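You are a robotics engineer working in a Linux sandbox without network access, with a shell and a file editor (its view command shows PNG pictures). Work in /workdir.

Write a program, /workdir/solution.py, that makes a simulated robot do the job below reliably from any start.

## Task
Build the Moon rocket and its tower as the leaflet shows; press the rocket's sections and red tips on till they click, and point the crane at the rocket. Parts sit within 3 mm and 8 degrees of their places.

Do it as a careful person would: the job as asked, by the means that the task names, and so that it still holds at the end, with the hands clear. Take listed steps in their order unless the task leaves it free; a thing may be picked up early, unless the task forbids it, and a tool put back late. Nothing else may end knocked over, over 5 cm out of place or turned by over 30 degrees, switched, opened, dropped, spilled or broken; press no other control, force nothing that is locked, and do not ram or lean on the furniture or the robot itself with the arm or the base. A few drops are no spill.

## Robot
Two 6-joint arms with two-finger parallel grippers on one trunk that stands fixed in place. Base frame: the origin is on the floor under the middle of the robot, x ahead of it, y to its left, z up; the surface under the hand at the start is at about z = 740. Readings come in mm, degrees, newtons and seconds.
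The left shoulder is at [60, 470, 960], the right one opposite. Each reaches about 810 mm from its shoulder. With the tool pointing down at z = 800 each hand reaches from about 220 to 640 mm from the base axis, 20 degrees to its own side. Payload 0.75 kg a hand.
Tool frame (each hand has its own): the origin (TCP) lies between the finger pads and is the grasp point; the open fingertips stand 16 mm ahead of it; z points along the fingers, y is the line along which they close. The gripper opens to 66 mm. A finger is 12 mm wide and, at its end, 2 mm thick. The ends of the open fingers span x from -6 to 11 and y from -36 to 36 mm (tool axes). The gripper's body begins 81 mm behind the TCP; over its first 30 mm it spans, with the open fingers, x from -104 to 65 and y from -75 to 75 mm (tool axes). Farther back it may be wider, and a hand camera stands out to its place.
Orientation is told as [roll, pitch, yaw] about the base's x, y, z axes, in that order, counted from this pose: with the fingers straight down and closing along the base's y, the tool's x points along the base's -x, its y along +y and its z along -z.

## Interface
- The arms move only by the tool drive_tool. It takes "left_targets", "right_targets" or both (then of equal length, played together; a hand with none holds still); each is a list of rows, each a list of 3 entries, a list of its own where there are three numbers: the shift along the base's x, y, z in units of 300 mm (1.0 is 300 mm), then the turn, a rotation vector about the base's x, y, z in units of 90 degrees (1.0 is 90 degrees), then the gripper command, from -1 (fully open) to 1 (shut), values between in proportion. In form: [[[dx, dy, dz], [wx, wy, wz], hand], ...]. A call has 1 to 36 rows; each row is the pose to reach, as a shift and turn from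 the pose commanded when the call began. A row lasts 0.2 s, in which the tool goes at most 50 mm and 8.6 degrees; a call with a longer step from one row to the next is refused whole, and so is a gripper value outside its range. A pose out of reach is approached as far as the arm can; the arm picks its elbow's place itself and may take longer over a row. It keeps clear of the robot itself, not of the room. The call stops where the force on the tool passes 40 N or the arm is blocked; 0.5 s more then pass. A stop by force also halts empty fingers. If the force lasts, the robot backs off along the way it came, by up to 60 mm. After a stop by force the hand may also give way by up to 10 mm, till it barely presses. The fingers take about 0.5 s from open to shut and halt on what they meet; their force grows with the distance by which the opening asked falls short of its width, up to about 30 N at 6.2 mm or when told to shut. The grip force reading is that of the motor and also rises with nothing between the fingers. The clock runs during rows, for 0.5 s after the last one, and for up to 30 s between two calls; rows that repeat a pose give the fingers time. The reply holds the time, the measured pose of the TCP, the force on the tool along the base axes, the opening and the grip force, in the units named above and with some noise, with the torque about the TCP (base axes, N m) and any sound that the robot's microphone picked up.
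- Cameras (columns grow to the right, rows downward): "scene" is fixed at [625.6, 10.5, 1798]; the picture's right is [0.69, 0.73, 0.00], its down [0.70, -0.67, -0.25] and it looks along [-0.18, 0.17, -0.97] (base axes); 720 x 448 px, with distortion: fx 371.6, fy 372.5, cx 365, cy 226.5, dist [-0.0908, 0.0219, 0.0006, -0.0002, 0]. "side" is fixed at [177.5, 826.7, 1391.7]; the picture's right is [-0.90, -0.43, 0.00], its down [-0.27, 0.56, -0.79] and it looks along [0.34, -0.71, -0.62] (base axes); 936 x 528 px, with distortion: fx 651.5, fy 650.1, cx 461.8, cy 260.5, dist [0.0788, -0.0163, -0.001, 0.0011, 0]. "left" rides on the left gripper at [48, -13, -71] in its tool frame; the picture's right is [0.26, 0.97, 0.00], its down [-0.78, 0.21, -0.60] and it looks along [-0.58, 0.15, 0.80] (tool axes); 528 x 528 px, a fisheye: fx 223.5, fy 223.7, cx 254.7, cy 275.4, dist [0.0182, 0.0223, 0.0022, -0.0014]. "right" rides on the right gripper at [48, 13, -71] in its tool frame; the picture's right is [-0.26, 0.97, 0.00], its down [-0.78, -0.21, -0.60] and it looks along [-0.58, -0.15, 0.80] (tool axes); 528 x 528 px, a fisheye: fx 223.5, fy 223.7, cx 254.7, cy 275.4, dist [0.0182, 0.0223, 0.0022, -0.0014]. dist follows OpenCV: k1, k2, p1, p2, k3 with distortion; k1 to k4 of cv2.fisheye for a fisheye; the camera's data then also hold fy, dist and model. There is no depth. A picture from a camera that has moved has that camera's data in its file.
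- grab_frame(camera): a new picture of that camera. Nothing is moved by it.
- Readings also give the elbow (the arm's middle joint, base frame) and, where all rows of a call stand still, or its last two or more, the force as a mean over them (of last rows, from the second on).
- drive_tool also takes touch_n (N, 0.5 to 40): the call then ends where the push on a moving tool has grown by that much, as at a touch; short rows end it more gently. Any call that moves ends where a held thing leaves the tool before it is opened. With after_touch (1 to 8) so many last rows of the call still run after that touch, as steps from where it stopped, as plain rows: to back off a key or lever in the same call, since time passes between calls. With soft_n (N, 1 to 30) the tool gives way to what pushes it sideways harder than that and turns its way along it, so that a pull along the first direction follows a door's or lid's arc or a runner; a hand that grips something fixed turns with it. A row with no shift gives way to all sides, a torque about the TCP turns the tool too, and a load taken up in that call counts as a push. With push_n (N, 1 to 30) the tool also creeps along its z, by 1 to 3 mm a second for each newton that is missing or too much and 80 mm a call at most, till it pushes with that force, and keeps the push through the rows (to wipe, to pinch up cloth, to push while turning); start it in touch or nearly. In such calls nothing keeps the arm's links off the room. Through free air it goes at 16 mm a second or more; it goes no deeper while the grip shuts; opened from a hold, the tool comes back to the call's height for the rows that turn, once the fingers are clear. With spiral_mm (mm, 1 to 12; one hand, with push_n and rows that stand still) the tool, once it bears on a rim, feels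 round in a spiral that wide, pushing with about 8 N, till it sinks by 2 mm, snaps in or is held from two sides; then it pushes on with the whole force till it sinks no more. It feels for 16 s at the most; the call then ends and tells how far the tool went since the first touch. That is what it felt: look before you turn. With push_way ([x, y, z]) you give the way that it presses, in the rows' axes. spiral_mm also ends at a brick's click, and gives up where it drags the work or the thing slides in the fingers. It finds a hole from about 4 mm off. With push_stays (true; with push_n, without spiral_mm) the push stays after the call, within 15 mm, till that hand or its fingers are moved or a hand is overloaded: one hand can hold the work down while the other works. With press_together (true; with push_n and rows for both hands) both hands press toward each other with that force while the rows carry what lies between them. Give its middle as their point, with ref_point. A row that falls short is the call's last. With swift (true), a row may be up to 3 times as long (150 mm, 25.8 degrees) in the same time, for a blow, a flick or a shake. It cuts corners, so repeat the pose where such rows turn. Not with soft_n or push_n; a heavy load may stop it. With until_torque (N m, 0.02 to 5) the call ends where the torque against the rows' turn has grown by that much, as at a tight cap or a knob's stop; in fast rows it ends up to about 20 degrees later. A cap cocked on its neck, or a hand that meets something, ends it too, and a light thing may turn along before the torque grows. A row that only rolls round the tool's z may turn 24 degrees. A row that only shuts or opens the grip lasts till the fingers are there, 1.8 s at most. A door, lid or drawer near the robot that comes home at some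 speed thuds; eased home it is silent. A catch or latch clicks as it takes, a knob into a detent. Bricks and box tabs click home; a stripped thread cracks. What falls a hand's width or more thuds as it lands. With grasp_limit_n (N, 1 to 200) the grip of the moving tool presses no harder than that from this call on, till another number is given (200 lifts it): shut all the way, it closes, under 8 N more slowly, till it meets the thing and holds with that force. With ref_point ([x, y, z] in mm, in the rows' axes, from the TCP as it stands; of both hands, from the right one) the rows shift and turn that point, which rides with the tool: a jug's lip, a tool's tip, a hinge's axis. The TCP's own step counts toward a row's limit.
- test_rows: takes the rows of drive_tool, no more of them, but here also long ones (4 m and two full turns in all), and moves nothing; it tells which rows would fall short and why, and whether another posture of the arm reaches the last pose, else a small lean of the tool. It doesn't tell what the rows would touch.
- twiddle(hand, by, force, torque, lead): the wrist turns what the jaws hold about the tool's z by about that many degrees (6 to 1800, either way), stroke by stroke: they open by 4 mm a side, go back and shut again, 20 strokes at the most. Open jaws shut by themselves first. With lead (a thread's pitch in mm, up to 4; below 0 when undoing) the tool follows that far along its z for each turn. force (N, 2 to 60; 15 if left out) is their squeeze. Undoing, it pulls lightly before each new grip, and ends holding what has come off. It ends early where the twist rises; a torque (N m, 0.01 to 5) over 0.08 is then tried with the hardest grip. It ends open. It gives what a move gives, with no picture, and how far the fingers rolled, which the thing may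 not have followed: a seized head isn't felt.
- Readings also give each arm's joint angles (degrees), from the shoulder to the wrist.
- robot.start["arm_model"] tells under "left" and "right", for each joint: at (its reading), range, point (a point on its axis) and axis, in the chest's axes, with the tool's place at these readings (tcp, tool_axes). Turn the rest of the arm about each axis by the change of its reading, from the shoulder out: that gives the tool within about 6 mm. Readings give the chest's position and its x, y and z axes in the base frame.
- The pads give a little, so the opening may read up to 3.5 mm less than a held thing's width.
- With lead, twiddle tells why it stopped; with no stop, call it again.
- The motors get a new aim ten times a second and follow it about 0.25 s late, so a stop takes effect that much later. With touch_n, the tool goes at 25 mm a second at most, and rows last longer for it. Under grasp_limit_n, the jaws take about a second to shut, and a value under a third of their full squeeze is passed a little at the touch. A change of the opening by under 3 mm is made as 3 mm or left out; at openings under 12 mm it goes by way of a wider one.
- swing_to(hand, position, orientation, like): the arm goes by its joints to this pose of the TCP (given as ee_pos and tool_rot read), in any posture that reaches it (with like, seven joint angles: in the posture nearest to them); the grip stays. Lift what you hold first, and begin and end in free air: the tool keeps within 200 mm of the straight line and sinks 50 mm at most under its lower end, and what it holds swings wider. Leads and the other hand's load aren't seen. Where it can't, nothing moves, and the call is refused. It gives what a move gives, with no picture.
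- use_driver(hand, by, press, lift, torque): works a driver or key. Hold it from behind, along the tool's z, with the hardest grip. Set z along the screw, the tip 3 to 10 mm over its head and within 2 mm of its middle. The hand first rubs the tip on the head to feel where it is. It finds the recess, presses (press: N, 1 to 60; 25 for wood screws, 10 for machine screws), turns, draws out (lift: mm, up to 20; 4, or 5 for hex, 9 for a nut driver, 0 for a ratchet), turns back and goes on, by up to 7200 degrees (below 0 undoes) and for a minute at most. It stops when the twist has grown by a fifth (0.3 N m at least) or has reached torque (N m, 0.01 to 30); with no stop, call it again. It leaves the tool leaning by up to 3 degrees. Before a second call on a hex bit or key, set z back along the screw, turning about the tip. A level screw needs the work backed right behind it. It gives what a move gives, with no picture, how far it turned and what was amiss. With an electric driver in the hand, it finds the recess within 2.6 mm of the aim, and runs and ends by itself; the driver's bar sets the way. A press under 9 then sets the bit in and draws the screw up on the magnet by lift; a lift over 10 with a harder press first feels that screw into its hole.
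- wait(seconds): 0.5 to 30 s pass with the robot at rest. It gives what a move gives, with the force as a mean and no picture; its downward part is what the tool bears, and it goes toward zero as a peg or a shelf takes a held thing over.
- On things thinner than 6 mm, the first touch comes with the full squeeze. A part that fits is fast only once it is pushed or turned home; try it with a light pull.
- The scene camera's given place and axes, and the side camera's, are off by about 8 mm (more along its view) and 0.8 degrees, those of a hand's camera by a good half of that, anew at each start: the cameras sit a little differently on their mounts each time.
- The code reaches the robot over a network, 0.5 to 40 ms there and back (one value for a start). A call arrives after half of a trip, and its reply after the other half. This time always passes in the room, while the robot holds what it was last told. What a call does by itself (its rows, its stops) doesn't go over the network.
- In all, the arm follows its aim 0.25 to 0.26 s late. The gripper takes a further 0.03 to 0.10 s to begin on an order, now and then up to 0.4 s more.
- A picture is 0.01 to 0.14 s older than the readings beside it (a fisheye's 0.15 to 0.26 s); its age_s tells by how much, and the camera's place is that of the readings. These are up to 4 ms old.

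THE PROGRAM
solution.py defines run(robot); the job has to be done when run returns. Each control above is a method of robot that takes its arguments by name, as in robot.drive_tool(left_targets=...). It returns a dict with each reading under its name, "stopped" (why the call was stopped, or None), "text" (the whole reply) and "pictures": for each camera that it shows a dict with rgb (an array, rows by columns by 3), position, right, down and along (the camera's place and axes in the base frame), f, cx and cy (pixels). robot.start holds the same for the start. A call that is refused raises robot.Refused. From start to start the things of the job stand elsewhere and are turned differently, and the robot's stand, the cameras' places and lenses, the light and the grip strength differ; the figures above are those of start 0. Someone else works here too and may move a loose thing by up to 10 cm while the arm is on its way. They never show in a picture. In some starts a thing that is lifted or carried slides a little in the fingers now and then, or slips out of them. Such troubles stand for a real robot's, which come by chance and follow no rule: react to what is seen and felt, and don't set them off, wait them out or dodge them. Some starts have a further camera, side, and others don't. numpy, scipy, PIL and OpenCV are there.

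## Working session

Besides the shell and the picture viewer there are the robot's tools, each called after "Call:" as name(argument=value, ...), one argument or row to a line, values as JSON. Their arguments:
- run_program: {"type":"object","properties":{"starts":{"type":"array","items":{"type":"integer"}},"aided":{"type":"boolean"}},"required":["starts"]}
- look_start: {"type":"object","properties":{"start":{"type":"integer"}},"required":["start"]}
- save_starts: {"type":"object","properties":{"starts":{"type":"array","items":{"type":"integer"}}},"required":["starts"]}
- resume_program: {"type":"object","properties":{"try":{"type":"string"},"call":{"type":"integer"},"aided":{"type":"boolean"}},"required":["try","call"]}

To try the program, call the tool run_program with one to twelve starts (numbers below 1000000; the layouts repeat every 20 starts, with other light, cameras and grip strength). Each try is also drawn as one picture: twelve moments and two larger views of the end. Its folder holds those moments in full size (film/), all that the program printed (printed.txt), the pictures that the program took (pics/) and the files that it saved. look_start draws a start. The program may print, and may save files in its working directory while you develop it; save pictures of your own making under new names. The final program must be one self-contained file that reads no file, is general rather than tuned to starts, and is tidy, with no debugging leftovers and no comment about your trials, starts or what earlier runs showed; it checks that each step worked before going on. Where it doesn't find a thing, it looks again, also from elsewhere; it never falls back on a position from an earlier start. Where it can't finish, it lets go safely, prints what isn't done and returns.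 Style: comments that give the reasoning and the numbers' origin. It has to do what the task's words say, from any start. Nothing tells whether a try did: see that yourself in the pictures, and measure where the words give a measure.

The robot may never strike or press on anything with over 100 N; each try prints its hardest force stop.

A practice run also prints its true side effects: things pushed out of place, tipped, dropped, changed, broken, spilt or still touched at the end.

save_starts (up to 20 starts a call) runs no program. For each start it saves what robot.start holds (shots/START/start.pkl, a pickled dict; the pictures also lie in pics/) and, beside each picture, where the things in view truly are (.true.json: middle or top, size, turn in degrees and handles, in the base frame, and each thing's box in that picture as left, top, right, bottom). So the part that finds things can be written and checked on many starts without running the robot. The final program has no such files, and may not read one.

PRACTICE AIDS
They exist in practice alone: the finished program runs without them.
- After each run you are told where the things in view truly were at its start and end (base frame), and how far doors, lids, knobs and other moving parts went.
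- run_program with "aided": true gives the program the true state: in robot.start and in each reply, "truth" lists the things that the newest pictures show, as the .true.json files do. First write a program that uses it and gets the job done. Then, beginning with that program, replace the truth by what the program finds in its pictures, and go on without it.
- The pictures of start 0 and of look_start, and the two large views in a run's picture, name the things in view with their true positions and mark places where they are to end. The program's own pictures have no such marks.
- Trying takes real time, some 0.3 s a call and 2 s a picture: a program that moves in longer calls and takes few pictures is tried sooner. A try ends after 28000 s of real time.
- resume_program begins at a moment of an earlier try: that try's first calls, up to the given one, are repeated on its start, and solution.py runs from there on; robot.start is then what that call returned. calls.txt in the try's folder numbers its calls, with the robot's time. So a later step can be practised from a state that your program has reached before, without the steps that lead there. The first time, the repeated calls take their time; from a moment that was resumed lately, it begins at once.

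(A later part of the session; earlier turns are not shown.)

Call:
run_program(
  starts=[1009,2310,4511,7712,9913,12314,20015,33316,45617,58918,61207,77704],
)

```text
start 1009: the program ran to its end; ended at 1543 s after 725 calls; force stops 0; side effects: none; picture: runs/048_start1009/film.png
truly, at the start (base frame, mm): launch pad middle [405.0, 41.0, 758.0], turned -158.0 degrees; tail section middle [428.0, 405.0, 765.0], turned -94.0 degrees; red tail fin middle [320.0, 402.0, 761.0], turned -94.0 degrees; red tail fin middle [313.0, 307.0, 761.0], turned -94.0 degrees; red tail fin middle [361.0, 399.0, 761.0], turned -94.0 degrees; red tail fin middle [355.0, 304.0, 761.0], turned -94.0 degrees; strap-on booster middle [518.0, 324.0, 797.0], turned -94.0 degrees; tower section middle [538.0, -246.0, 800.0], turned -96.0 degrees; strap-on booster middle [513.0, 264.0, 797.0], turned -94.0 degrees; tower section middle [532.0, -306.0, 800.0], turned -96.0 degrees; yellow crane middle [457.0, -249.0, 759.0], turned -139.0 degrees; first stage middle [520.0, 399.0, 788.0], turned -94.0 degrees; black interstage ring middle [360.0, -151.0, 756.0], turned -96.0 degrees; second stage middle [543.0, -170.0, 776.0], turned -96.0 degrees; third stage middle [452.0, -152.0, 767.0], turned -96.0 degrees; silver capsule middle [352.0, -224.0, 761.0], turned -96.0 degrees
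truly, at the end (base frame, mm): launch pad middle [405.0, 41.0, 758.0], turned -158.0 degrees; tail section middle [367.0, 27.0, 783.0], turned -113.0 degrees; red tail fin middle [384.0, 64.0, 779.0], turned 67.0 degrees; red tail fin middle [351.0, -11.0, 779.0], turned -113.0 degrees; red tail fin middle [330.0, 43.0, 779.0], turned 157.0 degrees; red tail fin middle [405.0, 10.0, 779.0], turned -23.0 degrees; strap-on booster middle [327.0, 10.0, 815.0], turned 144.0 degrees; tower section middle [475.0, 69.0, 918.0], turned -68.0 degrees; strap-on booster middle [409.0, 43.0, 815.0], turned -48.0 degrees; tower section middle [475.0, 69.0, 818.0], turned -69.0 degrees; yellow crane middle [452.0, 59.0, 977.0], turned -158.0 degrees; first stage middle [367.0, 27.0, 841.0], turned -133.0 degrees; black interstage ring middle [367.0, 27.0, 889.0], turned -109.0 degrees; second stage middle [367.0, 27.0, 925.0], turned -10.0 degrees; third stage middle [367.0, 27.0, 972.0], turned -49.0 degrees; silver capsule middle [367.0, 27.0, 1004.0], turned 75.0 degrees
Trying again: the tail isn't where it was.
The rocket and its tower are built.

start 2310: the program ran to its end; ended at 1234 s after 614 calls; force stops 0; side effects: none; picture: runs/048_start2310/film.png
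truly, at the start (base frame, mm): launch pad middle [409.0, 134.0, 758.0], turned 33.0 degrees; tail section middle [451.0, 456.0, 765.0], turned 77.0 degrees; red tail fin middle [332.0, 434.0, 761.0], turned -90.0 degrees; red tail fin middle [332.0, 339.0, 761.0], turned -90.0 degrees; red tail fin middle [374.0, 434.0, 761.0], turned -90.0 degrees; red tail fin middle [374.0, 339.0, 761.0], turned -90.0 degrees; strap-on booster middle [535.0, 370.0, 797.0], turned -90.0 degrees; tower section middle [557.0, -189.0, 800.0], turned -90.0 degrees; strap-on booster middle [535.0, 310.0, 797.0], turned -90.0 degrees; tower section middle [557.0, -249.0, 800.0], turned -90.0 degrees; yellow crane middle [457.0, -211.0, 759.0], turned -90.0 degrees; first stage middle [532.0, 445.0, 788.0], turned -90.0 degrees; black interstage ring middle [371.0, -112.0, 756.0], turned -90.0 degrees; second stage middle [555.0, -112.0, 776.0], turned -90.0 degrees; third stage middle [463.0, -104.0, 767.0], turned -90.0 degrees; silver capsule middle [370.0, -186.0, 761.0], turned -90.0 degrees
truly, at the end (base frame, mm): launch pad middle [407.0, 130.0, 758.0], turned 33.0 degrees; tail section middle [440.0, 152.0, 783.0], turned 78.0 degrees; red tail fin middle [448.0, 192.0, 779.0], turned 78.0 degrees; red tail fin middle [431.0, 112.0, 779.0], turned -104.0 degrees; red tail fin middle [400.0, 160.0, 779.0], turned 168.0 degrees; red tail fin middle [480.0, 143.0, 779.0], turned -12.0 degrees; strap-on booster middle [477.0, 176.0, 815.0], turned -60.0 degrees; tower section middle [344.0, 89.0, 918.0], turned -57.0 degrees; strap-on booster middle [403.0, 127.0, 815.0], turned 170.0 degrees; tower section middle [344.0, 89.0, 818.0], turned -57.0 degrees; yellow crane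 middle [364.0, 103.0, 977.0], turned 33.0 degrees; first stage middle [440.0, 152.0, 841.0], turned -119.0 degrees; black interstage ring middle [440.0, 152.0, 889.0], turned -16.0 degrees; second stage middle [440.0, 152.0, 925.0], turned 1.0 degrees; third stage middle [440.0, 152.0, 972.0], turned -88.0 degrees; silver capsule middle [440.0, 152.0, 1004.0], turned -88.0 degrees
The rocket and its tower are built.

start 4511: the program ran to its end; ended at 1302 s after 606 calls; force stops 0; side effects: none; picture: runs/048_start4511/film.png
truly, at the start (base frame, mm): launch pad middle [423.0, 83.0, 758.0], turned -16.0 degrees; tail section middle [440.0, 395.0, 765.0], turned -90.0 degrees; red tail fin middle [332.0, 384.0, 761.0], turned -90.0 degrees; red tail fin middle [332.0, 289.0, 761.0], turned -90.0 degrees; red tail fin middle [374.0, 384.0, 761.0], turned -90.0 degrees; red tail fin middle [374.0, 289.0, 761.0], turned -90.0 degrees; strap-on booster middle [535.0, 320.0, 797.0], turned -90.0 degrees; tower section middle [541.0, -233.0, 800.0], turned -86.0 degrees; strap-on booster middle [535.0, 260.0, 797.0], turned -90.0 degrees; tower section middle [545.0, -292.0, 800.0], turned -86.0 degrees; yellow crane middle [462.0, -242.0, 759.0], turned -87.0 degrees; first stage middle [532.0, 395.0, 788.0], turned -90.0 degrees; black interstage ring middle [348.0, -170.0, 756.0], turned -86.0 degrees; second stage middle [532.0, -156.0, 776.0], turned -86.0 degrees; third stage middle [439.0, -155.0, 767.0], turned -86.0 degrees; silver capsule middle [354.0, -244.0, 761.0], turned -86.0 degrees
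truly, at the end (base frame, mm): launch pad middle [423.0, 83.0, 758.0], turned -16.0 degrees; tail section middle [462.0, 72.0, 783.0], turned -61.0 degrees; red tail fin middle [481.0, 36.0, 779.0], turned -61.0 degrees; red tail fin middle [426.0, 52.0, 779.0], turned -151.0 degrees; red tail fin middle [442.0, 108.0, 779.0], turned 119.0 degrees; red tail fin middle [498.0, 92.0, 779.0], turned 29.0 degrees; strap-on booster middle [419.0, 85.0, 815.0], turned -83.0 degrees; tower section middle [351.0, 104.0, 818.0], turned -106.0 degrees; strap-on booster middle [505.0, 60.0, 815.0], turned -71.0 degrees; tower section middle [351.0, 103.0, 918.0], turned -106.0 degrees; yellow crane middle [374.0, 96.0, 977.0], turned -16.0 degrees; first stage middle [462.0, 72.0, 841.0], turned -124.0 degrees; black interstage ring middle [462.0, 72.0, 889.0], turned 17.0 degrees; second stage middle [462.0, 72.0, 925.0], turned 8.0 degrees; third stage middle [462.0, 72.0, 972.0], turned 18.0 degrees; silver capsule middle [462.0, 72.0, 1004.0], turned 60.0 degrees
Trying again: the tail isn't where it was.
The rocket and its tower are built.

start 7712: the program ran to its end; ended at 1314 s after 608 calls; force stops 0; side effects: none; picture: runs/048_start7712/film.png
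truly, at the start (base frame, mm): launch pad middle [410.0, 101.0, 758.0], turned -172.0 degrees; tail section middle [388.0, 457.0, 765.0], turned -87.0 degrees; red tail fin middle [280.0, 441.0, 761.0], turned -87.0 degrees; red tail fin middle [284.0, 346.0, 761.0], turned -87.0 degrees; red tail fin middle [322.0, 443.0, 761.0], turned -87.0 degrees; red tail fin middle [326.0, 348.0, 761.0], turned -87.0 degrees; strap-on booster middle [486.0, 386.0, 797.0], turned -87.0 degrees; tower section middle [485.0, -180.0, 800.0], turned -90.0 degrees; strap-on booster middle [489.0, 327.0, 797.0], turned -87.0 degrees; tower section middle [485.0, -240.0, 800.0], turned -90.0 degrees; yellow crane middle [385.0, -203.0, 759.0], turned -90.0 degrees; first stage middle [479.0, 461.0, 788.0], turned -87.0 degrees; black interstage ring middle [298.0, -103.0, 756.0], turned -90.0 degrees; second stage middle [482.0, -103.0, 776.0], turned -90.0 degrees; third stage middle [390.0, -95.0, 767.0], turned -90.0 degrees; silver capsule middle [298.0, -177.0, 761.0], turned -90.0 degrees
truly, at the end (base frame, mm): launch pad middle [410.0, 101.0, 758.0], turned -172.0 degrees; tail section middle [371.0, 96.0, 783.0], turned -127.0 degrees; red tail fin middle [338.0, 121.0, 779.0], turned 143.0 degrees; red tail fin middle [346.0, 63.0, 779.0], turned -127.0 degrees; red tail fin middle [396.0, 128.0, 779.0], turned 53.0 degrees; red tail fin middle [403.0, 71.0, 779.0], turned -37.0 degrees; strap-on booster middle [415.0, 102.0, 815.0], turned -81.0 degrees; tower section middle [485.0, 112.0, 918.0], turned -81.0 degrees; strap-on booster middle [327.0, 90.0, 815.0], turned -57.0 degrees; tower section middle [485.0, 111.0, 818.0], turned 98.0 degrees; yellow crane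 middle [461.0, 108.0, 977.0], turned -171.0 degrees; first stage middle [371.0, 96.0, 841.0], turned -142.0 degrees; black interstage ring middle [371.0, 96.0, 889.0], turned -54.0 degrees; second stage middle [371.0, 96.0, 925.0], turned -12.0 degrees; third stage middle [371.0, 96.0, 972.0], turned -100.0 degrees; silver capsule middle [371.0, 96.0, 1004.0], turned -34.0 degrees
Trying again: something near the first has been moved.
The rocket and its tower are built.

start 9913: the program ran to its end; ended at 1277 s after 587 calls; force stops 0; side effects: none; picture: runs/048_start9913/film.png
truly, at the start (base frame, mm): launch pad middle [447.0, 64.0, 758.0], turned -52.0 degrees; tail section middle [440.0, 395.0, 765.0], turned -90.0 degrees; red tail fin middle [332.0, 384.0, 761.0], turned -90.0 degrees; red tail fin middle [332.0, 289.0, 761.0], turned -90.0 degrees; red tail fin middle [374.0, 384.0, 761.0], turned -90.0 degrees; red tail fin middle [374.0, 289.0, 761.0], turned -90.0 degrees; strap-on booster middle [535.0, 320.0, 797.0], turned -90.0 degrees; tower section middle [551.0, -230.0, 800.0], turned -89.0 degrees; strap-on booster middle [535.0, 260.0, 797.0], turned -90.0 degrees; tower section middle [551.0, -290.0, 800.0], turned -89.0 degrees; yellow crane middle [454.0, -273.0, 759.0], turned -69.0 degrees; first stage middle [532.0, 395.0, 788.0], turned -90.0 degrees; black interstage ring middle [363.0, -155.0, 756.0], turned -89.0 degrees; second stage middle [547.0, -153.0, 776.0], turned -89.0 degrees; third stage middle [455.0, -146.0, 767.0], turned -89.0 degrees; silver capsule middle [364.0, -229.0, 761.0], turned -89.0 degrees
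truly, at the end (base frame, mm): launch pad middle [447.0, 64.0, 758.0], turned -52.0 degrees; tail section middle [472.0, 32.0, 783.0], turned 173.0 degrees; red tail fin middle [468.0, -8.0, 779.0], turned -96.0 degrees; red tail fin middle [431.0, 37.0, 779.0], turned 173.0 degrees; red tail fin middle [513.0, 27.0, 779.0], turned -7.0 degrees; red tail fin middle [477.0, 73.0, 779.0], turned 83.0 degrees; strap-on booster middle [500.0, -3.0, 815.0], turned -109.0 degrees; tower section middle [401.0, 122.0, 918.0], turned -141.0 degrees; strap-on booster middle [445.0, 67.0, 815.0], turned -115.0 degrees; tower section middle [401.0, 122.0, 818.0], turned -141.0 degrees; yellow crane middle [416.0, 103.0, 977.0], turned -52.0 degrees; first stage middle [472.0, 32.0, 841.0], turned -100.0 degrees; black interstage ring middle [472.0, 32.0, 889.0], turned -179.0 degrees; second stage middle [472.0, 32.0, 925.0], turned -18.0 degrees; third stage middle [472.0, 32.0, 972.0], turned 17.0 degrees; silver capsule middle [472.0, 32.0, 1004.0], turned 50.0 degrees
The rocket and its tower are built.

start 12314: the program ran to its end; ended at 1196 s after 583 calls; force stops 0; side effects: none; picture: runs/048_start12314/film.png
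truly, at the start (base frame, mm): launch pad middle [406.0, 132.0, 758.0], turned 77.0 degrees; tail section middle [390.0, 445.0, 765.0], turned -90.0 degrees; red tail fin middle [282.0, 434.0, 761.0], turned -90.0 degrees; red tail fin middle [282.0, 339.0, 761.0], turned -90.0 degrees; red tail fin middle [324.0, 434.0, 761.0], turned -90.0 degrees; red tail fin middle [324.0, 339.0, 761.0], turned -90.0 degrees; strap-on booster middle [485.0, 370.0, 797.0], turned -90.0 degrees; tower section middle [493.0, -191.0, 800.0], turned -94.0 degrees; strap-on booster middle [485.0, 310.0, 797.0], turned -90.0 degrees; tower section middle [489.0, -250.0, 800.0], turned -94.0 degrees; yellow crane middle [392.0, -206.0, 759.0], turned -94.0 degrees; first stage middle [482.0, 445.0, 788.0], turned -90.0 degrees; black interstage ring middle [312.0, -100.0, 756.0], turned -94.0 degrees; second stage middle [495.0, -113.0, 776.0], turned -94.0 degrees; third stage middle [404.0, -99.0, 767.0], turned -94.0 degrees; silver capsule middle [307.0, -174.0, 761.0], turned -94.0 degrees
truly, at the end (base frame, mm): launch pad middle [406.0, 132.0, 758.0], turned 77.0 degrees; tail section middle [415.0, 171.0, 783.0], turned -148.0 degrees; red tail fin middle [380.0, 149.0, 779.0], turned -148.0 degrees; red tail fin middle [437.0, 136.0, 779.0], turned -58.0 degrees; red tail fin middle [394.0, 206.0, 779.0], turned 121.0 degrees; red tail fin middle [450.0, 193.0, 779.0], turned 32.0 degrees; strap-on booster middle [425.0, 214.0, 815.0], turned -173.0 degrees; tower section middle [389.0, 59.0, 818.0], turned -13.0 degrees; strap-on booster middle [405.0, 127.0, 815.0], turned -155.0 degrees; tower section middle [389.0, 59.0, 918.0], turned -103.0 degrees; yellow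 crane middle [394.0, 83.0, 977.0], turned 77.0 degrees; first stage middle [415.0, 171.0, 841.0], turned -166.0 degrees; black interstage ring middle [415.0, 171.0, 889.0], turned -66.0 degrees; second stage middle [415.0, 171.0, 925.0], turned -1.0 degrees; third stage middle [415.0, 171.0, 972.0], turned -82.0 degrees; silver capsule middle [415.0, 171.0, 1004.0], turned -28.0 degrees
The rocket and its tower are built.

start 20015: the program ran to its end; ended at 1269 s after 608 calls; force stops 0; side effects: none; picture: runs/048_start20015/film.png
truly, at the start (base frame, mm): launch pad middle [395.0, -44.0, 758.0], turned 22.0 degrees; tail section middle [432.0, 307.0, 765.0], turned -92.0 degrees; red tail fin middle [323.0, 300.0, 761.0], turned -92.0 degrees; red tail fin middle [320.0, 205.0, 761.0], turned -92.0 degrees; red tail fin middle [365.0, 298.0, 761.0], turned -92.0 degrees; red tail fin middle [362.0, 203.0, 761.0], turned -92.0 degrees; strap-on booster middle [524.0, 229.0, 797.0], turned -92.0 degrees; tower section middle [560.0, -309.0, 800.0], turned -80.0 degrees; strap-on booster middle [522.0, 169.0, 797.0], turned -92.0 degrees; tower section middle [571.0, -368.0, 800.0], turned -80.0 degrees; yellow crane middle [468.0, -324.0, 759.0], turned -154.0 degrees; first stage middle [524.0, 304.0, 788.0], turned -92.0 degrees; black interstage ring middle [363.0, -266.0, 756.0], turned -80.0 degrees; second stage middle [544.0, -234.0, 776.0], turned -80.0 degrees; third stage middle [452.0, -242.0, 767.0], turned -80.0 degrees; silver capsule middle [376.0, -339.0, 761.0], turned -80.0 degrees
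truly, at the end (base frame, mm): launch pad middle [395.0, -44.0, 758.0], turned 22.0 degrees; tail section middle [433.0, -29.0, 783.0], turned 157.0 degrees; red tail fin middle [471.0, -44.0, 779.0], turned -22.0 degrees; red tail fin middle [417.0, -67.0, 779.0], turned -112.0 degrees; red tail fin middle [395.0, -13.0, 779.0], turned 157.0 degrees; red tail fin middle [448.0, 9.0, 779.0], turned 68.0 degrees; strap-on booster middle [474.0, -12.0, 815.0], turned -168.0 degrees; tower section middle [326.0, -72.0, 818.0], turned -68.0 degrees; strap-on booster middle [391.0, -45.0, 815.0], turned -105.0 degrees; tower section middle [326.0, -72.0, 918.0], turned 22.0 degrees; yellow crane middle [349.0, -62.0, 977.0], turned 22.0 degrees; first stage middle [433.0, -29.0, 841.0], turned -154.0 degrees; black interstage ring middle [433.0, -29.0, 889.0], turned -131.0 degrees; second stage middle [433.0, -29.0, 925.0], turned -17.0 degrees; third stage middle [433.0, -29.0, 972.0], turned -103.0 degrees; silver capsule middle [433.0, -29.0, 1004.0], turned -152.0 degrees
The rocket and its tower are built.

start 33316: the program did not end by itself; ended at 87 s after 34 calls; force stops 0; side effects: none; picture: runs/048_start33316/film.png
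truly, at the start (base frame, mm): launch pad middle [390.0, 69.0, 758.0], turned -72.0 degrees; tail section middle [440.0, 395.0, 765.0], turned -90.0 degrees; red tail fin middle [332.0, 384.0, 761.0], turned -90.0 degrees; red tail fin middle [332.0, 289.0, 761.0], turned -90.0 degrees; red tail fin middle [374.0, 384.0, 761.0], turned -90.0 degrees; red tail fin middle [374.0, 289.0, 761.0], turned -90.0 degrees; strap-on booster middle [535.0, 320.0, 797.0], turned -90.0 degrees; tower section middle [559.0, -239.0, 800.0], turned -95.0 degrees; strap-on booster middle [535.0, 260.0, 797.0], turned -90.0 degrees; tower section middle [553.0, -299.0, 800.0], turned -95.0 degrees; yellow crane middle [476.0, -239.0, 759.0], turned 88.0 degrees; first stage middle [532.0, 395.0, 788.0], turned -90.0 degrees; black interstage ring middle [380.0, -145.0, 756.0], turned -95.0 degrees; second stage middle [563.0, -162.0, 776.0], turned -95.0 degrees; third stage middle [472.0, -146.0, 767.0], turned -95.0 degrees; silver capsule middle [373.0, -219.0, 761.0], turned -95.0 degrees
truly, at the end (base frame, mm): launch pad middle [390.0, 69.0, 758.0], turned -72.0 degrees; tail section middle [440.0, 395.0, 765.0], turned -90.0 degrees; red tail fin middle [332.0, 384.0, 761.0], turned -90.0 degrees; red tail fin middle [332.0, 289.0, 761.0], turned -90.0 degrees; red tail fin middle [374.0, 384.0, 761.0], turned -90.0 degrees; red tail fin middle [374.0, 289.0, 761.0], turned -90.0 degrees; strap-on booster middle [535.0, 320.0, 797.0], turned -90.0 degrees; tower section middle [559.0, -239.0, 800.0], turned -95.0 degrees; strap-on booster middle [535.0, 260.0, 797.0], turned -90.0 degrees; tower section middle [553.0, -299.0, 800.0], turned -95.0 degrees; yellow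 crane middle [476.0, -239.0, 759.0], turned 88.0 degrees; first stage middle [532.0, 395.0, 788.0], turned -90.0 degrees; black interstage ring middle [380.0, -145.0, 756.0], turned -95.0 degrees; second stage middle [563.0, -162.0, 776.0], turned -95.0 degrees; third stage middle [472.0, -146.0, 767.0], turned -95.0 degrees; silver capsule middle [373.0, -219.0, 761.0], turned -95.0 degrees

start 45617: the program ran to its end; ended at 1486 s after 680 calls; force stops 0; side effects: none; picture: runs/048_start45617/film.png
truly, at the start (base frame, mm): launch pad middle [403.0, -49.0, 758.0], turned -29.0 degrees; tail section middle [388.0, 308.0, 765.0], turned -92.0 degrees; red tail fin middle [280.0, 300.0, 761.0], turned -92.0 degrees; red tail fin middle [277.0, 205.0, 761.0], turned -92.0 degrees; red tail fin middle [322.0, 299.0, 761.0], turned -92.0 degrees; red tail fin middle [319.0, 204.0, 761.0], turned -92.0 degrees; strap-on booster middle [481.0, 230.0, 797.0], turned -92.0 degrees; tower section middle [485.0, -330.0, 800.0], turned -90.0 degrees; strap-on booster middle [479.0, 170.0, 797.0], turned -92.0 degrees; tower section middle [485.0, -390.0, 800.0], turned -90.0 degrees; yellow crane middle [391.0, -348.0, 759.0], turned 88.0 degrees; first stage middle [480.0, 305.0, 788.0], turned -92.0 degrees; black interstage ring middle [298.0, -253.0, 756.0], turned -90.0 degrees; second stage middle [482.0, -253.0, 776.0], turned -90.0 degrees; third stage middle [390.0, -245.0, 767.0], turned -90.0 degrees; silver capsule middle [298.0, -327.0, 761.0], turned -90.0 degrees
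truly, at the end (base frame, mm): launch pad middle [403.0, -48.0, 758.0], turned -29.0 degrees; tail section middle [438.0, -68.0, 783.0], turned -164.0 degrees; red tail fin middle [477.0, -57.0, 779.0], turned 16.0 degrees; red tail fin middle [449.0, -107.0, 779.0], turned -74.0 degrees; red tail fin middle [398.0, -79.0, 779.0], turned -164.0 degrees; red tail fin middle [427.0, -28.0, 779.0], turned 106.0 degrees; strap-on booster middle [477.0, -90.0, 815.0], turned 151.0 degrees; tower section middle [337.0, -12.0, 918.0], turned -29.0 degrees; strap-on booster middle [399.0, -46.0, 815.0], turned -136.0 degrees; tower section middle [338.0, -12.0, 818.0], turned 61.0 degrees; yellow crane middle [358.0, -23.0, 977.0], turned -29.0 degrees; first stage middle [438.0, -68.0, 841.0], turned -34.0 degrees; black interstage ring middle [438.0, -68.0, 889.0], turned -29.0 degrees; second stage middle [438.0, -68.0, 925.0], turned 1.0 degrees; third stage middle [438.0, -68.0, 972.0], turned 154.0 degrees; silver capsule middle [438.0, -68.0, 1004.0], turned 149.0 degrees
The rocket and its tower are built.

start 58918: the program ran to its end; ended at 1286 s after 594 calls; force stops 0; side effects: none; picture: runs/048_start58918/film.png
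truly, at the start (base frame, mm): launch pad middle [411.0, 55.0, 758.0], turned -167.0 degrees; tail section middle [435.0, 402.0, 765.0], turned -97.0 degrees; red tail fin middle [326.0, 404.0, 761.0], turned -97.0 degrees; red tail fin middle [315.0, 309.0, 761.0], turned -97.0 degrees; red tail fin middle [368.0, 399.0, 761.0], turned -97.0 degrees; red tail fin middle [357.0, 304.0, 761.0], turned -97.0 degrees; strap-on booster middle [521.0, 317.0, 797.0], turned -97.0 degrees; tower section middle [535.0, -230.0, 800.0], turned -90.0 degrees; strap-on booster middle [514.0, 257.0, 797.0], turned -97.0 degrees; tower section middle [535.0, -290.0, 800.0], turned -90.0 degrees; yellow crane middle [435.0, -253.0, 759.0], turned -90.0 degrees; first stage middle [526.0, 392.0, 788.0], turned -97.0 degrees; black interstage ring middle [348.0, -153.0, 756.0], turned -90.0 degrees; second stage middle [532.0, -153.0, 776.0], turned -90.0 degrees; third stage middle [440.0, -145.0, 767.0], turned -90.0 degrees; silver capsule middle [348.0, -227.0, 761.0], turned -90.0 degrees
truly, at the end (base frame, mm): launch pad middle [411.0, 55.0, 758.0], turned -167.0 degrees; tail section middle [372.0, 46.0, 783.0], turned -122.0 degrees; red tail fin middle [394.0, 81.0, 779.0], turned 59.0 degrees; red tail fin middle [351.0, 11.0, 779.0], turned -121.0 degrees; red tail fin middle [337.0, 67.0, 779.0], turned 149.0 degrees; red tail fin middle [407.0, 25.0, 779.0], turned -31.0 degrees; strap-on booster middle [329.0, 36.0, 815.0], turned -66.0 degrees; tower section middle [484.0, 73.0, 918.0], turned -75.0 degrees; strap-on booster middle [415.0, 56.0, 815.0], turned -57.0 degrees; tower section middle [484.0, 73.0, 818.0], turned -76.0 degrees; yellow crane middle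 [460.0, 67.0, 977.0], turned -165.0 degrees; first stage middle [372.0, 46.0, 841.0], turned -99.0 degrees; black interstage ring middle [372.0, 46.0, 889.0], turned -24.0 degrees; second stage middle [372.0, 46.0, 925.0], turned -6.0 degrees; third stage middle [372.0, 46.0, 972.0], turned 21.0 degrees; silver capsule middle [372.0, 46.0, 1004.0], turned 48.0 degrees
Trying again: the third isn't where it was.
The rocket and its tower are built.

start 61207: the program ran to its end; ended at 2429 s after 990 calls; force stops 0; side effects: none; picture: runs/048_start61207/film.png
truly, at the start (base frame, mm): launch pad middle [478.0, -27.0, 758.0], turned -122.0 degrees; tail section middle [440.0, 295.0, 765.0], turned -90.0 degrees; red tail fin middle [332.0, 284.0, 761.0], turned -90.0 degrees; red tail fin middle [332.0, 189.0, 761.0], turned -90.0 degrees; red tail fin middle [374.0, 284.0, 761.0], turned -90.0 degrees; red tail fin middle [374.0, 189.0, 761.0], turned -90.0 degrees; strap-on booster middle [535.0, 220.0, 797.0], turned -90.0 degrees; tower section middle [542.0, -336.0, 800.0], turned -96.0 degrees; strap-on booster middle [535.0, 160.0, 797.0], turned -90.0 degrees; tower section middle [536.0, -396.0, 800.0], turned -96.0 degrees; yellow crane middle [440.0, -348.0, 759.0], turned -96.0 degrees; first stage middle [532.0, 295.0, 788.0], turned -90.0 degrees; black interstage ring middle [363.0, -240.0, 756.0], turned -96.0 degrees; second stage middle [546.0, -259.0, 776.0], turned -96.0 degrees; third stage middle [456.0, -242.0, 767.0], turned -96.0 degrees; silver capsule middle [356.0, -314.0, 761.0], turned -96.0 degrees
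truly, at the end (base frame, mm): launch pad middle [478.0, -27.0, 758.0], turned -122.0 degrees; tail section middle [457.0, -60.0, 783.0], turned -167.0 degrees; red tail fin middle [497.0, -51.0, 779.0], turned 13.0 degrees; red tail fin middle [447.0, -20.0, 779.0], turned 103.0 degrees; red tail fin middle [466.0, -100.0, 779.0], turned -77.0 degrees; red tail fin middle [417.0, -70.0, 779.0], turned -167.0 degrees; strap-on booster middle [433.0, -98.0, 815.0], turned -128.0 degrees; tower section middle [518.0, 37.0, 918.0], turned 58.0 degrees; strap-on booster middle [481.0, -23.0, 815.0], turned 173.0 degrees; tower section middle [518.0, 37.0, 818.0], turned 58.0 degrees; yellow crane middle [504.0, 16.0, 977.0], turned -122.0 degrees; first stage middle [457.0, -60.0, 841.0], turned -29.0 degrees; black interstage ring middle [457.0, -60.0, 889.0], turned -139.0 degrees; second stage middle [457.0, -60.0, 925.0], turned -22.0 degrees; third stage middle [457.0, -60.0, 972.0], turned -144.0 degrees; silver capsule middle [457.0, -60.0, 1004.0], turned 179.0 degrees
Trying again: something near the ring has been moved.
Trying again: the capsule can't be brought to its place by either hand.
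Trying again: something near the capsule has been moved.
The rocket and its tower are built.

start 77704: the program ran to its end; ended at 1033 s after 354 calls; force stops 0; side effects: none; picture: runs/048_start77704/film.png
truly, at the start (base frame, mm): launch pad middle [494.0, 20.0, 758.0], turned 127.0 degrees; tail section middle [540.0, 345.0, 765.0], turned -90.0 degrees; red tail fin middle [432.0, 334.0, 761.0], turned -90.0 degrees; red tail fin middle [432.0, 239.0, 761.0], turned -90.0 degrees; red tail fin middle [474.0, 334.0, 761.0], turned -90.0 degrees; red tail fin middle [474.0, 239.0, 761.0], turned -90.0 degrees; strap-on booster middle [635.0, 270.0, 797.0], turned -90.0 degrees; tower section middle [677.0, -278.0, 800.0], turned -88.0 degrees; strap-on booster middle [635.0, 210.0, 797.0], turned -90.0 degrees; tower section middle [678.0, -338.0, 800.0], turned -88.0 degrees; yellow crane middle [577.0, -303.0, 759.0], turned -88.0 degrees; first stage middle [632.0, 345.0, 788.0], turned -90.0 degrees; black interstage ring middle [488.0, -206.0, 756.0], turned -88.0 degrees; second stage middle [672.0, -201.0, 776.0], turned -88.0 degrees; third stage middle [579.0, -196.0, 767.0], turned -88.0 degrees; silver capsule middle [490.0, -280.0, 761.0], turned -88.0 degrees
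truly, at the end (base frame, mm): launch pad middle [499.0, 11.0, 758.0], turned 128.0 degrees; tail section middle [503.0, 52.0, 786.0], turned 178.0 degrees; red tail fin middle [433.0, 334.0, 761.0], turned -90.0 degrees; red tail fin middle [433.0, 239.0, 761.0], turned -90.0 degrees; red tail fin middle [472.0, 334.0, 761.0], turned -90.0 degrees; red tail fin middle [475.0, 239.0, 761.0], turned -90.0 degrees; strap-on booster middle [635.0, 270.0, 797.0], turned -90.0 degrees; tower section middle [677.0, -278.0, 800.0], turned -88.0 degrees; strap-on booster middle [636.0, 210.0, 797.0], turned -90.0 degrees; tower section middle [678.0, -338.0, 800.0], turned -88.0 degrees; yellow crane middle [577.0, -303.0, 759.0], turned -88.0 degrees; first stage middle [632.0, 345.0, 788.0], turned -90.0 degrees; black interstage ring middle [488.0, -206.0, 756.0], turned -88.0 degrees; second stage middle [672.0, -201.0, 776.0], turned -88.0 degrees; third stage middle [579.0, -196.0, 767.0], turned -88.0 degrees; silver capsule middle [490.0, -280.0, 761.0], turned -88.0 degrees
Trying again: the pad didn't come along.
Trying again: the pad didn't come along.
Trying again: the pad didn't come along.
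Trying again: the pad didn't come along.
Trying again: something near the tail has been moved.
Trying again: something near the tail has been moved.
Trying again: something near the tail has been moved.
Trying again: the tail has shifted in the fingers.
Trying again: the tail isn't where it was.
Trying again: something near the tail has been moved.
Trying again: the tail faces another way.
Trying again: the tail isn't in its place.
Giving up: one step has failed too often.
Not done: tail section, fin, fin, fin, fin, first stage, booster, booster, red tip, red tip, black ring, second stage, third stage, capsule, escape tower, lower tower section, upper tower section, crane
```

```bash
cd /workdir; ls -la runs/048_start33316/ ; cat runs/048_start33316/printed.txt; tail -5 runs/048_start33316/calls.txt; cut -c1-220 runs/048_start33316/log.txt; tail -1 runs/048_start*/log.txt
```

```text
total 1620
drwxr-xr-x   4 agent agent    4096 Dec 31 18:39 .
drwxr-xr-x 111 agent agent    4096 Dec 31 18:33 ..
-rw-r--r--   1 agent agent     698 Jan  1  1970 calls.txt
drwxr-xr-x   2 agent agent    4096 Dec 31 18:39 film
-rw-r--r--   1 agent agent 1493709 Jan  1  1970 film.png
-rw-r--r--   1 agent agent    3304 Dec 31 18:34 log.txt
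drwxr-xr-x   2 agent agent    4096 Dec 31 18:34 pics
-rw-r--r--   1 agent agent       0 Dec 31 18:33 printed.txt
-rw-r--r--   1 agent agent  137665 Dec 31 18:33 solution.py
30 77.4 s grab_frame
31 82.9 s drive_tool
32 82.9 s grab_frame
33 86.5 s drive_tool
34 86.6 s grab_frame
   3     6  travel left [ 280.  520. 1040.] [0.  0.9 1. ] q [ 13. -25. 118.  -0.  87.  13.] bias [-0.1  0.1  0.   0.   0.  -0.1]
   4    12  travel right [ 280. -520. 1040.] [ 0.3  0.6 -0.6] q [-12. -25. 119.  -0.  87. -12.] bias [-0.2 -0.  -0.   0.1  0.1 -0.2]
           FIND leaflet 0.78 [701. 225. 740.] yaw 18 lean 0 views 1 cpu 0.3
           FIND green tray 0.85 [436. 355. 740.] yaw 0 lean 0 views 1 cpu 0.3
           FIND blue tray 0.90 [ 472. -200.  740.] yaw -5 lean 0 views 1 cpu 0.3
           FIND pad 0.91 [391.  86. 740.] yaw -71 lean 0 views 1 cpu 0.4
   6    20  travel left [346. 139. 980.] [-2.  -0.5 -0.4] q [-49.  10.  94.   0.  67.  -0.] bias [ 0.   0.1 -0.1  0.   0.  -0. ]
   8    24  travel left [349. 125. 950.] [-0.5  0.5  0.4] q [-58.  10. 103.  23.  51. -53.] bias [ 0.1  0.2 -0.1 -0.1  0.   0. ]
   9    24   look p 0.98/455 arm [ 0.8 -0.5 -2. ]  
  10    30  travel left [349. 125. 950.] [ 0.6  0.8 -0.2] q [-45.  12.  99. -15.  56.  49.] bias [ 0.   0.1 -0.1 -0.1 -0.   0.1]
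  11    30   look p 0.94/430 arm [ 0.4  0.  -1.3]  
  12    34  travel left [376. 362. 950.] [ 0.8 -1.6  1.4] q [-20.  -6. 119.   1.  58.   0.] bias [ 0.1 -0.   0.1 -0.1 -0.   0.2]
  13    34   look g 0.72/245 p 0.95/324 arm [0.8 0.4 0.8]  
  14    38  travel left [376. 362. 925.] [ 0.1 -0.2 -0.1] q [-16.  -3. 121.  -8.  56.  49.] bias [ 0.1 -0.1  0.1 -0.1 -0.1  0.2]
  15    38   look g 0.55/254 p 0.87/116 arm [0.6 0.6 0.3]  
  16    44  travel left [376. 362. 925.] [-0.5  0.4  0.1] q [-24.  -3. 121.  10.  55. -48.] bias [ 0.1  0.1 -0.  -0.1 -0.  -0. ]
  17    44   look g 0.77/259 p 0.96/71 arm [ 0.1  0.  -0.2]  
  18    48  travel left [376. 362. 905.] [-0.1 -0.4  0.1] q [-20.   9. 110.   1.  71.   1.] bias [ 0.1  0.1 -0.1 -0.1  0.  -0. ]
  19    48   look g 0.73/231 p 0.94/85 arm [-1.5 -0.   0.4]  
  20    52  travel left [ 280.  520. 1040.] [ 0.3 -0.2  0.8] q [ 12. -25. 119.   1.  87.  13.] bias [ 0.1  0.2 -0.1 -0.1  0.   0.1]
  21    60  travel right [330. -37. 980.] [ 0.3 -0.7  2. ] q [58. 24. 72.  0. 74. -0.] bias [-0.1  0.1 -0.1  0.   0.1 -0. ]
  23    64  travel right [328. -36. 950.] [ 0.2 -0.4 -0.6] q [ 53.  20.  89.  19.  55. -49.] bias [ 0.   0.1 -0.1 -0.1  0.1  0. ]
  24    64   look p 0.71/489 MOVED[-2.  -0.5 -0.2] arm [-3.7  0.2 -0.9]  
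  25    70  travel right [328. -36. 950.] [ 0.9 -0.5  0.1] q [ 64.  22.  84. -16.  60.  47.] bias [ 0.   0.1 -0.2  0.   0.2  0. ]
  26    70   look p 0.84/516 arm [-1.4  0.6  1. ]  
  27    74  travel right [ 407. -252.  950.] [ 1.9 -0.1 -0.3] q [ 32.   7. 104.  -1.  60.   1.] bias [ 0.1 -0.   0.  -0.1  0.   0.2]
  28    74   look b 0.44/235 MOVED[-3.4 -1.  -0.9] p 0.71/143 arm [-0.7 -0.9 -2.2]  
  29    77  travel right [ 407. -252.  925.] [-0.6  0.3  0.8] q [ 36.  10. 105.  -9.  59.  49.] bias [-0.  -0.  -0.   0.1  0.  -0.1]
  30    77   look b 0.47/232 p 0.77/101 arm [-0.7 -0.   0.1]  
  31    83  travel right [ 407. -252.  925.] [-0.3  0.5 -0.6] q [ 29.  10. 105.   7.  59. -46.] bias [-0.  -0.  -0.1 -0.   0.1 -0.1]
  32    83   look b 0.51/250 p 0.65/239 arm [ 1.1 -1.4 -1.1]  
  33    86  travel right [ 407. -252.  905.] [-0.1  1.2  2.7] q [33. 21. 91. -1. 78.  1.] bias [-0.1  0.1 -0.1  0.   0.1 -0.1]
  34    86   look b 0.46/214 arm [ 0.5 -0.3 -1.2]  
  34    86  ALIGN [-1.7 -0.8  0.3] [ 1.1 -0.5 -0. ]tail: option used in invalid context -- 1
```

```bash
cd /workdir && cut -c1-200 runs/048_start77704/log.txt | head -130
```

```text
   3     8  travel left [ 280.  520. 1040.] [ 0.4 -0.3  0.6] q [ 13. -25. 118.  -0.  87.  13.] bias [0. 0. 0. 0. 0. 0.]
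   4    14  travel right [ 280. -520. 1040.] [0.2 0.3 0.1] q [-13. -25. 118.   0.  87. -13.] bias [ 0.  -0.   0.  -0.1 -0.   0.1]
           FIND leaflet 0.58 [383. 555. 740.] yaw 7 lean 0 views 1 cpu 0.5
           FIND green tray 0.89 [550. 275. 740.] yaw -1 lean 0 views 1 cpu 0.3
           FIND blue tray 0.87 [ 596. -274.  740.] yaw -178 lean 0 views 1 cpu 0.3
           FIND pad 0.37 [202. 144. 740.] yaw 138 lean 0 views 1 cpu 0.6
           FIND leaflet 0.91 [739. 215. 740.] yaw -11 lean 0 views 1 cpu 0.3
           FIND pad 0.93 [485.  28. 740.] yaw 127 lean 0 views 1 cpu 0.4
   7    24  travel left [413. 102. 980.] [ 1.2 -0.4  0. ] q [-46.  24.  72.   0.  74.  -0.] bias [ 0.  -0.1  0.2 -0.  -0.   0.1]
   9    28  travel left [411. 100. 950.] [-0.1 -0.   0. ] q [-54.  20.  89.  23.  51. -49.] bias [ 0.  -0.   0.  -0.1  0.1  0.1]
  10    28   look p 0.93/573 MOVED[-4.5 -1.8 -1.2] arm [0.9 7.1 3.9]  
  11    33  travel left [411. 100. 950.] [-1.7 -2.1 -0.5] q [-43.  23.  84. -11.  56.  46.] bias [ 0.   0.   0.1  0.  -0.2  0. ]
  12    33   look p 0.93/562 MOVED[0.3 2.3 1.1] arm [-10.    0.4   1.6]  
  13    38  travel left [454. 320. 950.] [ 3.   1.4 -1.3] q [-21.  11. 100.   4.  56.   2.] bias [-0.1  0.1 -0.1 -0.   0.  -0.1]
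  14    38   look g 0.60/268 MOVED[-6.2 -7.1 -0.5] p 0.65/407 MOVED[-2.5 -8.4  0.6] arm [ 4.1 -6.2 -0.5]  
  15    41  travel left [454. 320. 925.] [ 1.  -2.3  1. ] q [-17.  13. 102.  -4.  55.  51.] bias [-0.  -0.1  0.2  0.1 -0.1 -0.2]
  16    41   look g 0.51/266 p 0.61/193 arm [-2.8 -0.  -0.6]  
  17    47  travel left [454. 320. 925.] [ 0.8  1.  -2. ] q [-24.  13. 102.  11.  54. -44.] bias [-0.  -0.2  0.  -0.  -0.  -0.1]
  18    47   look g 0.52/246 MOVED[ 1.4 -3.2 -0.1] p 0.97/48 MOVED[ 0.9 -3.2 -0. ] arm [ 4.2  1.5 -0.6]  
  19    51  travel left [454. 320. 905.] [-1.1 -2.   2.1] q [-21.  24.  89.   3.  74.   4.] bias [-0.  -0.   0.  -0.   0.  -0.1]
  20    51     missed pad 0.28/306
  20    51   look g 0.40/237 arm [0.4 0.3 0.7]  LOST ['pad']
  20    51   look g 0.40/237 arm [0.4 0.3 0.7]  LOST ['pad']
  21    57  travel left [ 280.  520. 1040.] [-1.8 -0.3  1.5] q [ 14. -25. 119.   3.  83.  17.] bias [-0.1  0.1  0.1 -0.1 -0.1 -0.2]
  22    64  travel right [386. -78. 980.] [-1.4  0.6  1.3] q [50. 24. 72. -0. 74.  0.] bias [-0.1  0.   0.   0.1 -0.1 -0. ]
  24    68  travel right [389. -80. 950.] [ 0.7 -0.3  0.4] q [ 42.  21.  87.  20.  55. -52.] bias [-0.1  0.   0.1  0.1 -0.1 -0.1]
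  25    68   look p 0.88/474 arm [ 1.  -1.7  0.2]  
  26    74  travel right [389. -80. 950.] [ 0.5 -1.  -2.9] q [ 53.  22.  83. -15.  60.  45.] bias [ 0.   0.  -0.2  0.1  0.1 -0.1]
  27    74   look p 0.93/496 arm [ 0.   0.1 -0.3]  
  28    77  travel right [ 506. -287.  950.] [ 1.1 -2.4  1.1] q [20. 20. 84.  0. 66. -1.] bias [ 0.2  0.1 -0.1  0.1  0.1  0.1]
  29    77   look b 0.36/247 MOVED[-0.6  5.8  1.7] p 0.94/293 arm [-0.7 -0.  -1. ]  
  30    81  travel right [ 506. -287.  925.] [-0.7  2.   1.3] q [24. 24. 84. -7. 66. 45.] bias [ 0.   0.1 -0.1 -0.   0.   0. ]
  31    81     missed blue tray 0.34/248
  31    81   look p 0.68/81 arm [ 0.2 -0.2  0.2]  
  31    81   look p 0.68/81 arm [ 0.2 -0.2  0.2]  
  32    87  travel right [ 506. -287.  925.] [-0.1 -0.1 -2.3] q [ 18.  24.  84.   7.  66. -47.] bias [ 0.   0.  -0.2  0.   0.2  0.1]
  33    87     missed blue tray 0.35/256
  33    87   look p 0.87/84 arm [-0.3 -0.6  0.4]  
  33    87   look p 0.87/84 arm [-0.3 -0.6  0.4]  
  34    90  travel right [ 506. -287.  905.] [ 0.4 -0.3  0.9] q [21. 37. 65. -0. 88. -1.] bias [ 0.   0.1 -0.3  0.1  0.2  0. ]
  35    90     missed blue tray 0.28/233
  35    90   look p 0.96/94 arm [-0.5  0.8 -0.2]  
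  35    90   look p 0.96/94 arm [-0.5  0.8 -0.2]  
  35    90  ALIGN [1.1 0.5 0.7] [ 1.9  0.7 -0.6]
           FIND first 0.57 [616. 354. 744.] yaw 2 lean 0 views 12 cpu 22.7
           FIND second 0.66 [ 660. -189.  744.] yaw 2 lean 0 views 12 cpu 4.5
           FIND tail 0.82 [522. 352. 744.] yaw 1 lean 0 views 12 cpu 2.3
           FIND tower 0.75 [ 669. -325.  744.] yaw 2 lean 0 views 12 cpu 4.4
           FIND tower 0.81 [ 667. -265.  744.] yaw 4 lean 0 views 12 cpu 1.9
           FIND booster 0.71 [619. 218. 744.] yaw -11 lean 0 views 12 cpu 4.3
           FIND booster 0.74 [619. 278. 744.] yaw -4 lean 0 views 12 cpu 4.0
           FIND ring 0.90 [ 477. -197.  744.] yaw -3 lean 0 views 12 cpu 0.5
           FIND third 0.75 [ 569. -184.  744.] yaw 4 lean 0 views 12 cpu 3.1
           FIND crane 0.89 [ 567. -267.  744.] yaw -87 lean 0 views 12 cpu 3.2
           FIND tip 0.84 [547. 275. 759.] yaw 133 lean 102 views 12 cpu 4.4
           FIND tip 0.85 [548. 275. 759.] yaw 132 lean 103 views 12 cpu 4.1
           FIND fin 0.93 [456. 340. 744.] yaw -89 lean 1 views 12 cpu 3.0
           FIND fin 0.91 [415. 244. 744.] yaw -89 lean 0 views 12 cpu 3.4
           FIND fin 0.87 [413. 340. 744.] yaw -89 lean 0 views 12 cpu 3.6
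           FIND fin 0.74 [458. 245. 744.] yaw -89 lean 1 views 12 cpu 6.6
           FIND capsule 0.83 [ 480. -270.  744.] yaw -6 lean 0 views 12 cpu 0.5
           FIND escape 0.76 [ 483. -328.  744.] yaw -2 lean 0 views 12 cpu 3.6
           FIND tip 0.84 [548. 275. 759.] yaw 132 lean 102 views 12 cpu 3.9
           FIND tip 0.75 [524. 217. 744.] yaw 1 lean 0 views 12 cpu 3.6
  35    90  SEARCH
  35    90  DRAW_PAD
  36    96  travel right [ 280. -520. 1040.] [1.8 0.1 1.9] q [-14. -24. 116.   0.  88. -14.] bias [-0.1 -0.   0.1  0.   0.   0.1]
  38   107  travel left [455.  58. 822.] [-1.1 -0.3  1.4] q [-50.  46.  67.  12.  55. -43.] bias [-0.   0.1  0.1 -0.  -0.2 -0.1]
  39   107     missed blue tray 0.13/47
  39   107   look g 0.68/92 MOVED[-6.5 -5.   1. ] p 0.78/882 MOVED[-6.4 -3.2  0.1] arm [ 1.1  0.2 -0.7]  
  39   107   look g 0.68/92 MOVED[-6.5 -5.   1. ] p 0.78/882 MOVED[-6.4 -3.2  0.1] arm [ 1.1  0.2 -0.7]  
  40   110   move [1.2 0.1 0.6]  F [ 0.9 -1.5  1.8]
  41   110   look g 0.72/76 b 0.00/30 p 0.80/799 arm [-0.3  0.3 -0.3]  
  42   113   move [2.9 0.1 6.2]  F [-2.  4.  9.]
  43   114   move [ 3.1 -0.4  6.2]  F [-2.5  3.1 11.5]
  44   115   move [ 3.  -0.4  6.1]  F [-3.9  5.1 11.5]
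  45   117   move [ 3.2 -0.4  6.1]  F [-0.4  2.3 14.3]
  46   118   grip 0 -> 0.0 26.0 [ 2.2  6.  -0.1]
  47   120   grip 36 -> 33.5 0.1 [ 5.2 11.   0.3]
  48   122   move [-3.4  2.4 -9.8]  F [ 0.1  0.1 -3.3]
  49   129  travel left [407.  96. 925.] [-2.6 -2.  -3.6] q [-46.  28.  79.  -3.  63.  48.] bias [-0.   0.2 -0.  -0.1 -0.1  0. ]
  50   129     missed green tray 0.05/192
  50   129   look b 0.96/81 MOVED[ 3.2 -0.5 -2.3] p 0.94/545 MOVED[14.8  1.   0. ] arm [-1.4 -0.3 -0.3]  
  50   129   look b 0.96/81 MOVED[ 3.2 -0.5 -2.3] p 0.94/545 MOVED[14.8  1.   0. ] arm [-1.4 -0.3 -0.3]  
  51   135  travel left [407.  96. 925.] [ 3.2 -1.  -0.3] q [-51.  28.  79.  10.  63. -42.] bias [-0.1  0.   0.2 -0.1  0.  -0. ]
  52   135   look g 0.81/157 MOVED[ 5.7  4.  -0.1] b 0.45/71 MOVED[-2.9 -2.1  0.3] p 0.84/549 MOVED[-4.5 -3.4  0.4] arm [ 5.9  1.2 -1.1]  
  52       MISHAP the pad didn't come along
  52   135  DRAW_PAD
  53   169  travel left [459.  52. 822.] [-0.9  1.4  0.5] q [-51.  47.  66.  12.  56. -45.] bias [-0.2  0.1  0.1 -0.  -0.   0. ]
  54   169     missed blue tray 0.15/46
  54   169   look g 0.65/96 p 0.78/868 arm [3.5 1.5 0. ]  
  54   169   look g 0.65/96 p 0.78/868 arm [3.5 1.5 0. ]  
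  55   172   move [-1.4 -0.5 -0.9]  F [ 1.1 -0.3  1.8]
  56   172   look g 0.73/73 b 0.00/27 p 0.78/782 arm [ 0.1  0.3 -0.2]  
  57   174   move [ 1.9 -2.6  6.7]  F [-0.5  0.1  6.8]
  58   176   move [ 1.9 -2.7  6.7]  F [-0.1 -2.   8. ]
  59   177   move [ 1.9 -2.6  6.6]  F [-0.9  0.7  9.1]
  60   178   move [ 1.9 -2.5  6.6]  F [-0.7  0.9  9.8]
  61   180   grip 0 -> 0.0 26.2 [ 2.7  8.5 -0.7]
  62   181   grip 36 -> 33.8 0.1 [ 5.1 12.1  0.2]
  63   184   move [ -3.4   3.9 -10.9]  F [-0.9  1.1 -2.5]
  64   191  travel left [410.  99. 925.] [-4.1 -2.5 -1.9] q [-45.  27.  80.  -3.  62.  48.] bias [ 0.   0.2 -0.  -0.1  0.2  0. ]
  65   191   look g 0.96/187 MOVED[ 2.2  0.4 -0.1] b 0.96/88 p 0.94/526 MOVED[ 4.  -2.3  0.1] arm [-4.4 -0.7  0.2]  
  66   197  travel left [410.  99. 925.] [ 3.   0.8 -2.4] q [-51.  28.  79.  11.  63. -43.] bias [ 0.1 -0.   0.1 -0.1 -0.1  0. ]
  67   197   look g 0.93/157 b 0.45/68 p 0.83/547 arm [ 3.6  1.8 -1.2]  
  67       MISHAP the pad didn't come along
  67   197  DRAW_PAD
  68   231  travel left [462.  48. 822.] [-1.6 -0.1  0.6] q [-51.  48.  64.  13.  57. -45.] bias [-0.   0.1 -0.1 -0.   0.1 -0. ]
  69   231     missed blue tray 0.20/45
  69   231   look g 0.69/95 p 0.80/847 arm [1.9 1.5 0.3]  
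  69   231   look g 0.69/95 p 0.80/847 arm [1.9 1.5 0.3]  
  70   234   move [-0.3  0.4  0.1]  F [-3.3  5.   1.6]
  71   234   look g 0.76/73 b 0.00/28 p 0.80/790 arm [ 0.3 -0.1 -0.4]  
  72   236   move [ 2.5 -0.1  6.2]  F [-1.5  1.5  9.2]
  73   237   move [ 2.6 -0.8  6.3]  F [-2.8  3.3  8.4]
  74   238   move [ 2.6 -0.8  6.3]  F [-3.9  6.3 10.5]
  75   240   move [ 2.7 -1.   6.2]  F [ 1.2 -0.4 12.5]
  76   241   grip 0 -> 0.0 24.0 [0.1 0.7 0. ]
  77   243   grip 36 -> 35.5 0.0 [-4.6 -7.7  0.1]
  78   246   move [ -2.1   1.5 -10.2]  F [-0.6  0.6 -3.9]
  79   252  travel left [410.  99. 925.] [-3.3 -2.6 -2.6] q [-45.  28.  79.  -3.  63.  47.] bias [-0.1  0.   0.2 -0.  -0.2  0. ]
  80   252   look g 0.95/192 b 0.94/90 p 0.93/532 arm [-3.5 -1.2  0.1]  
  81   258  travel left [410.  99. 925.] [3.3 1.2 0.1] q [-51.  27.  80.  11.  62. -43.] bias [-0.   0.1 -0.  -0.1  0.1  0.1]
  82   258   look g 0.85/153 b 0.46/67 p 0.82/546 arm [ 2.   1.  -0.5]  
  82       MISHAP the pad didn't come along
  82   258  DRAW_PAD
  83   292  travel left [463.  47. 822.] [-1.4 -0.5  0.7] q [-51.  48.  63.  13.  58. -45.] bias [-0.   0.1 -0.1 -0.1  0.1  0.1]
  84   292     missed blue tray 0.18/44
  84   292   look g 0.64/96 p 0.80/849 arm [ 2.3  0.7 -0.2]  
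  84   292   look g 0.64/96 p 0.80/849 arm [ 2.3  0.7 -0.2]  
```

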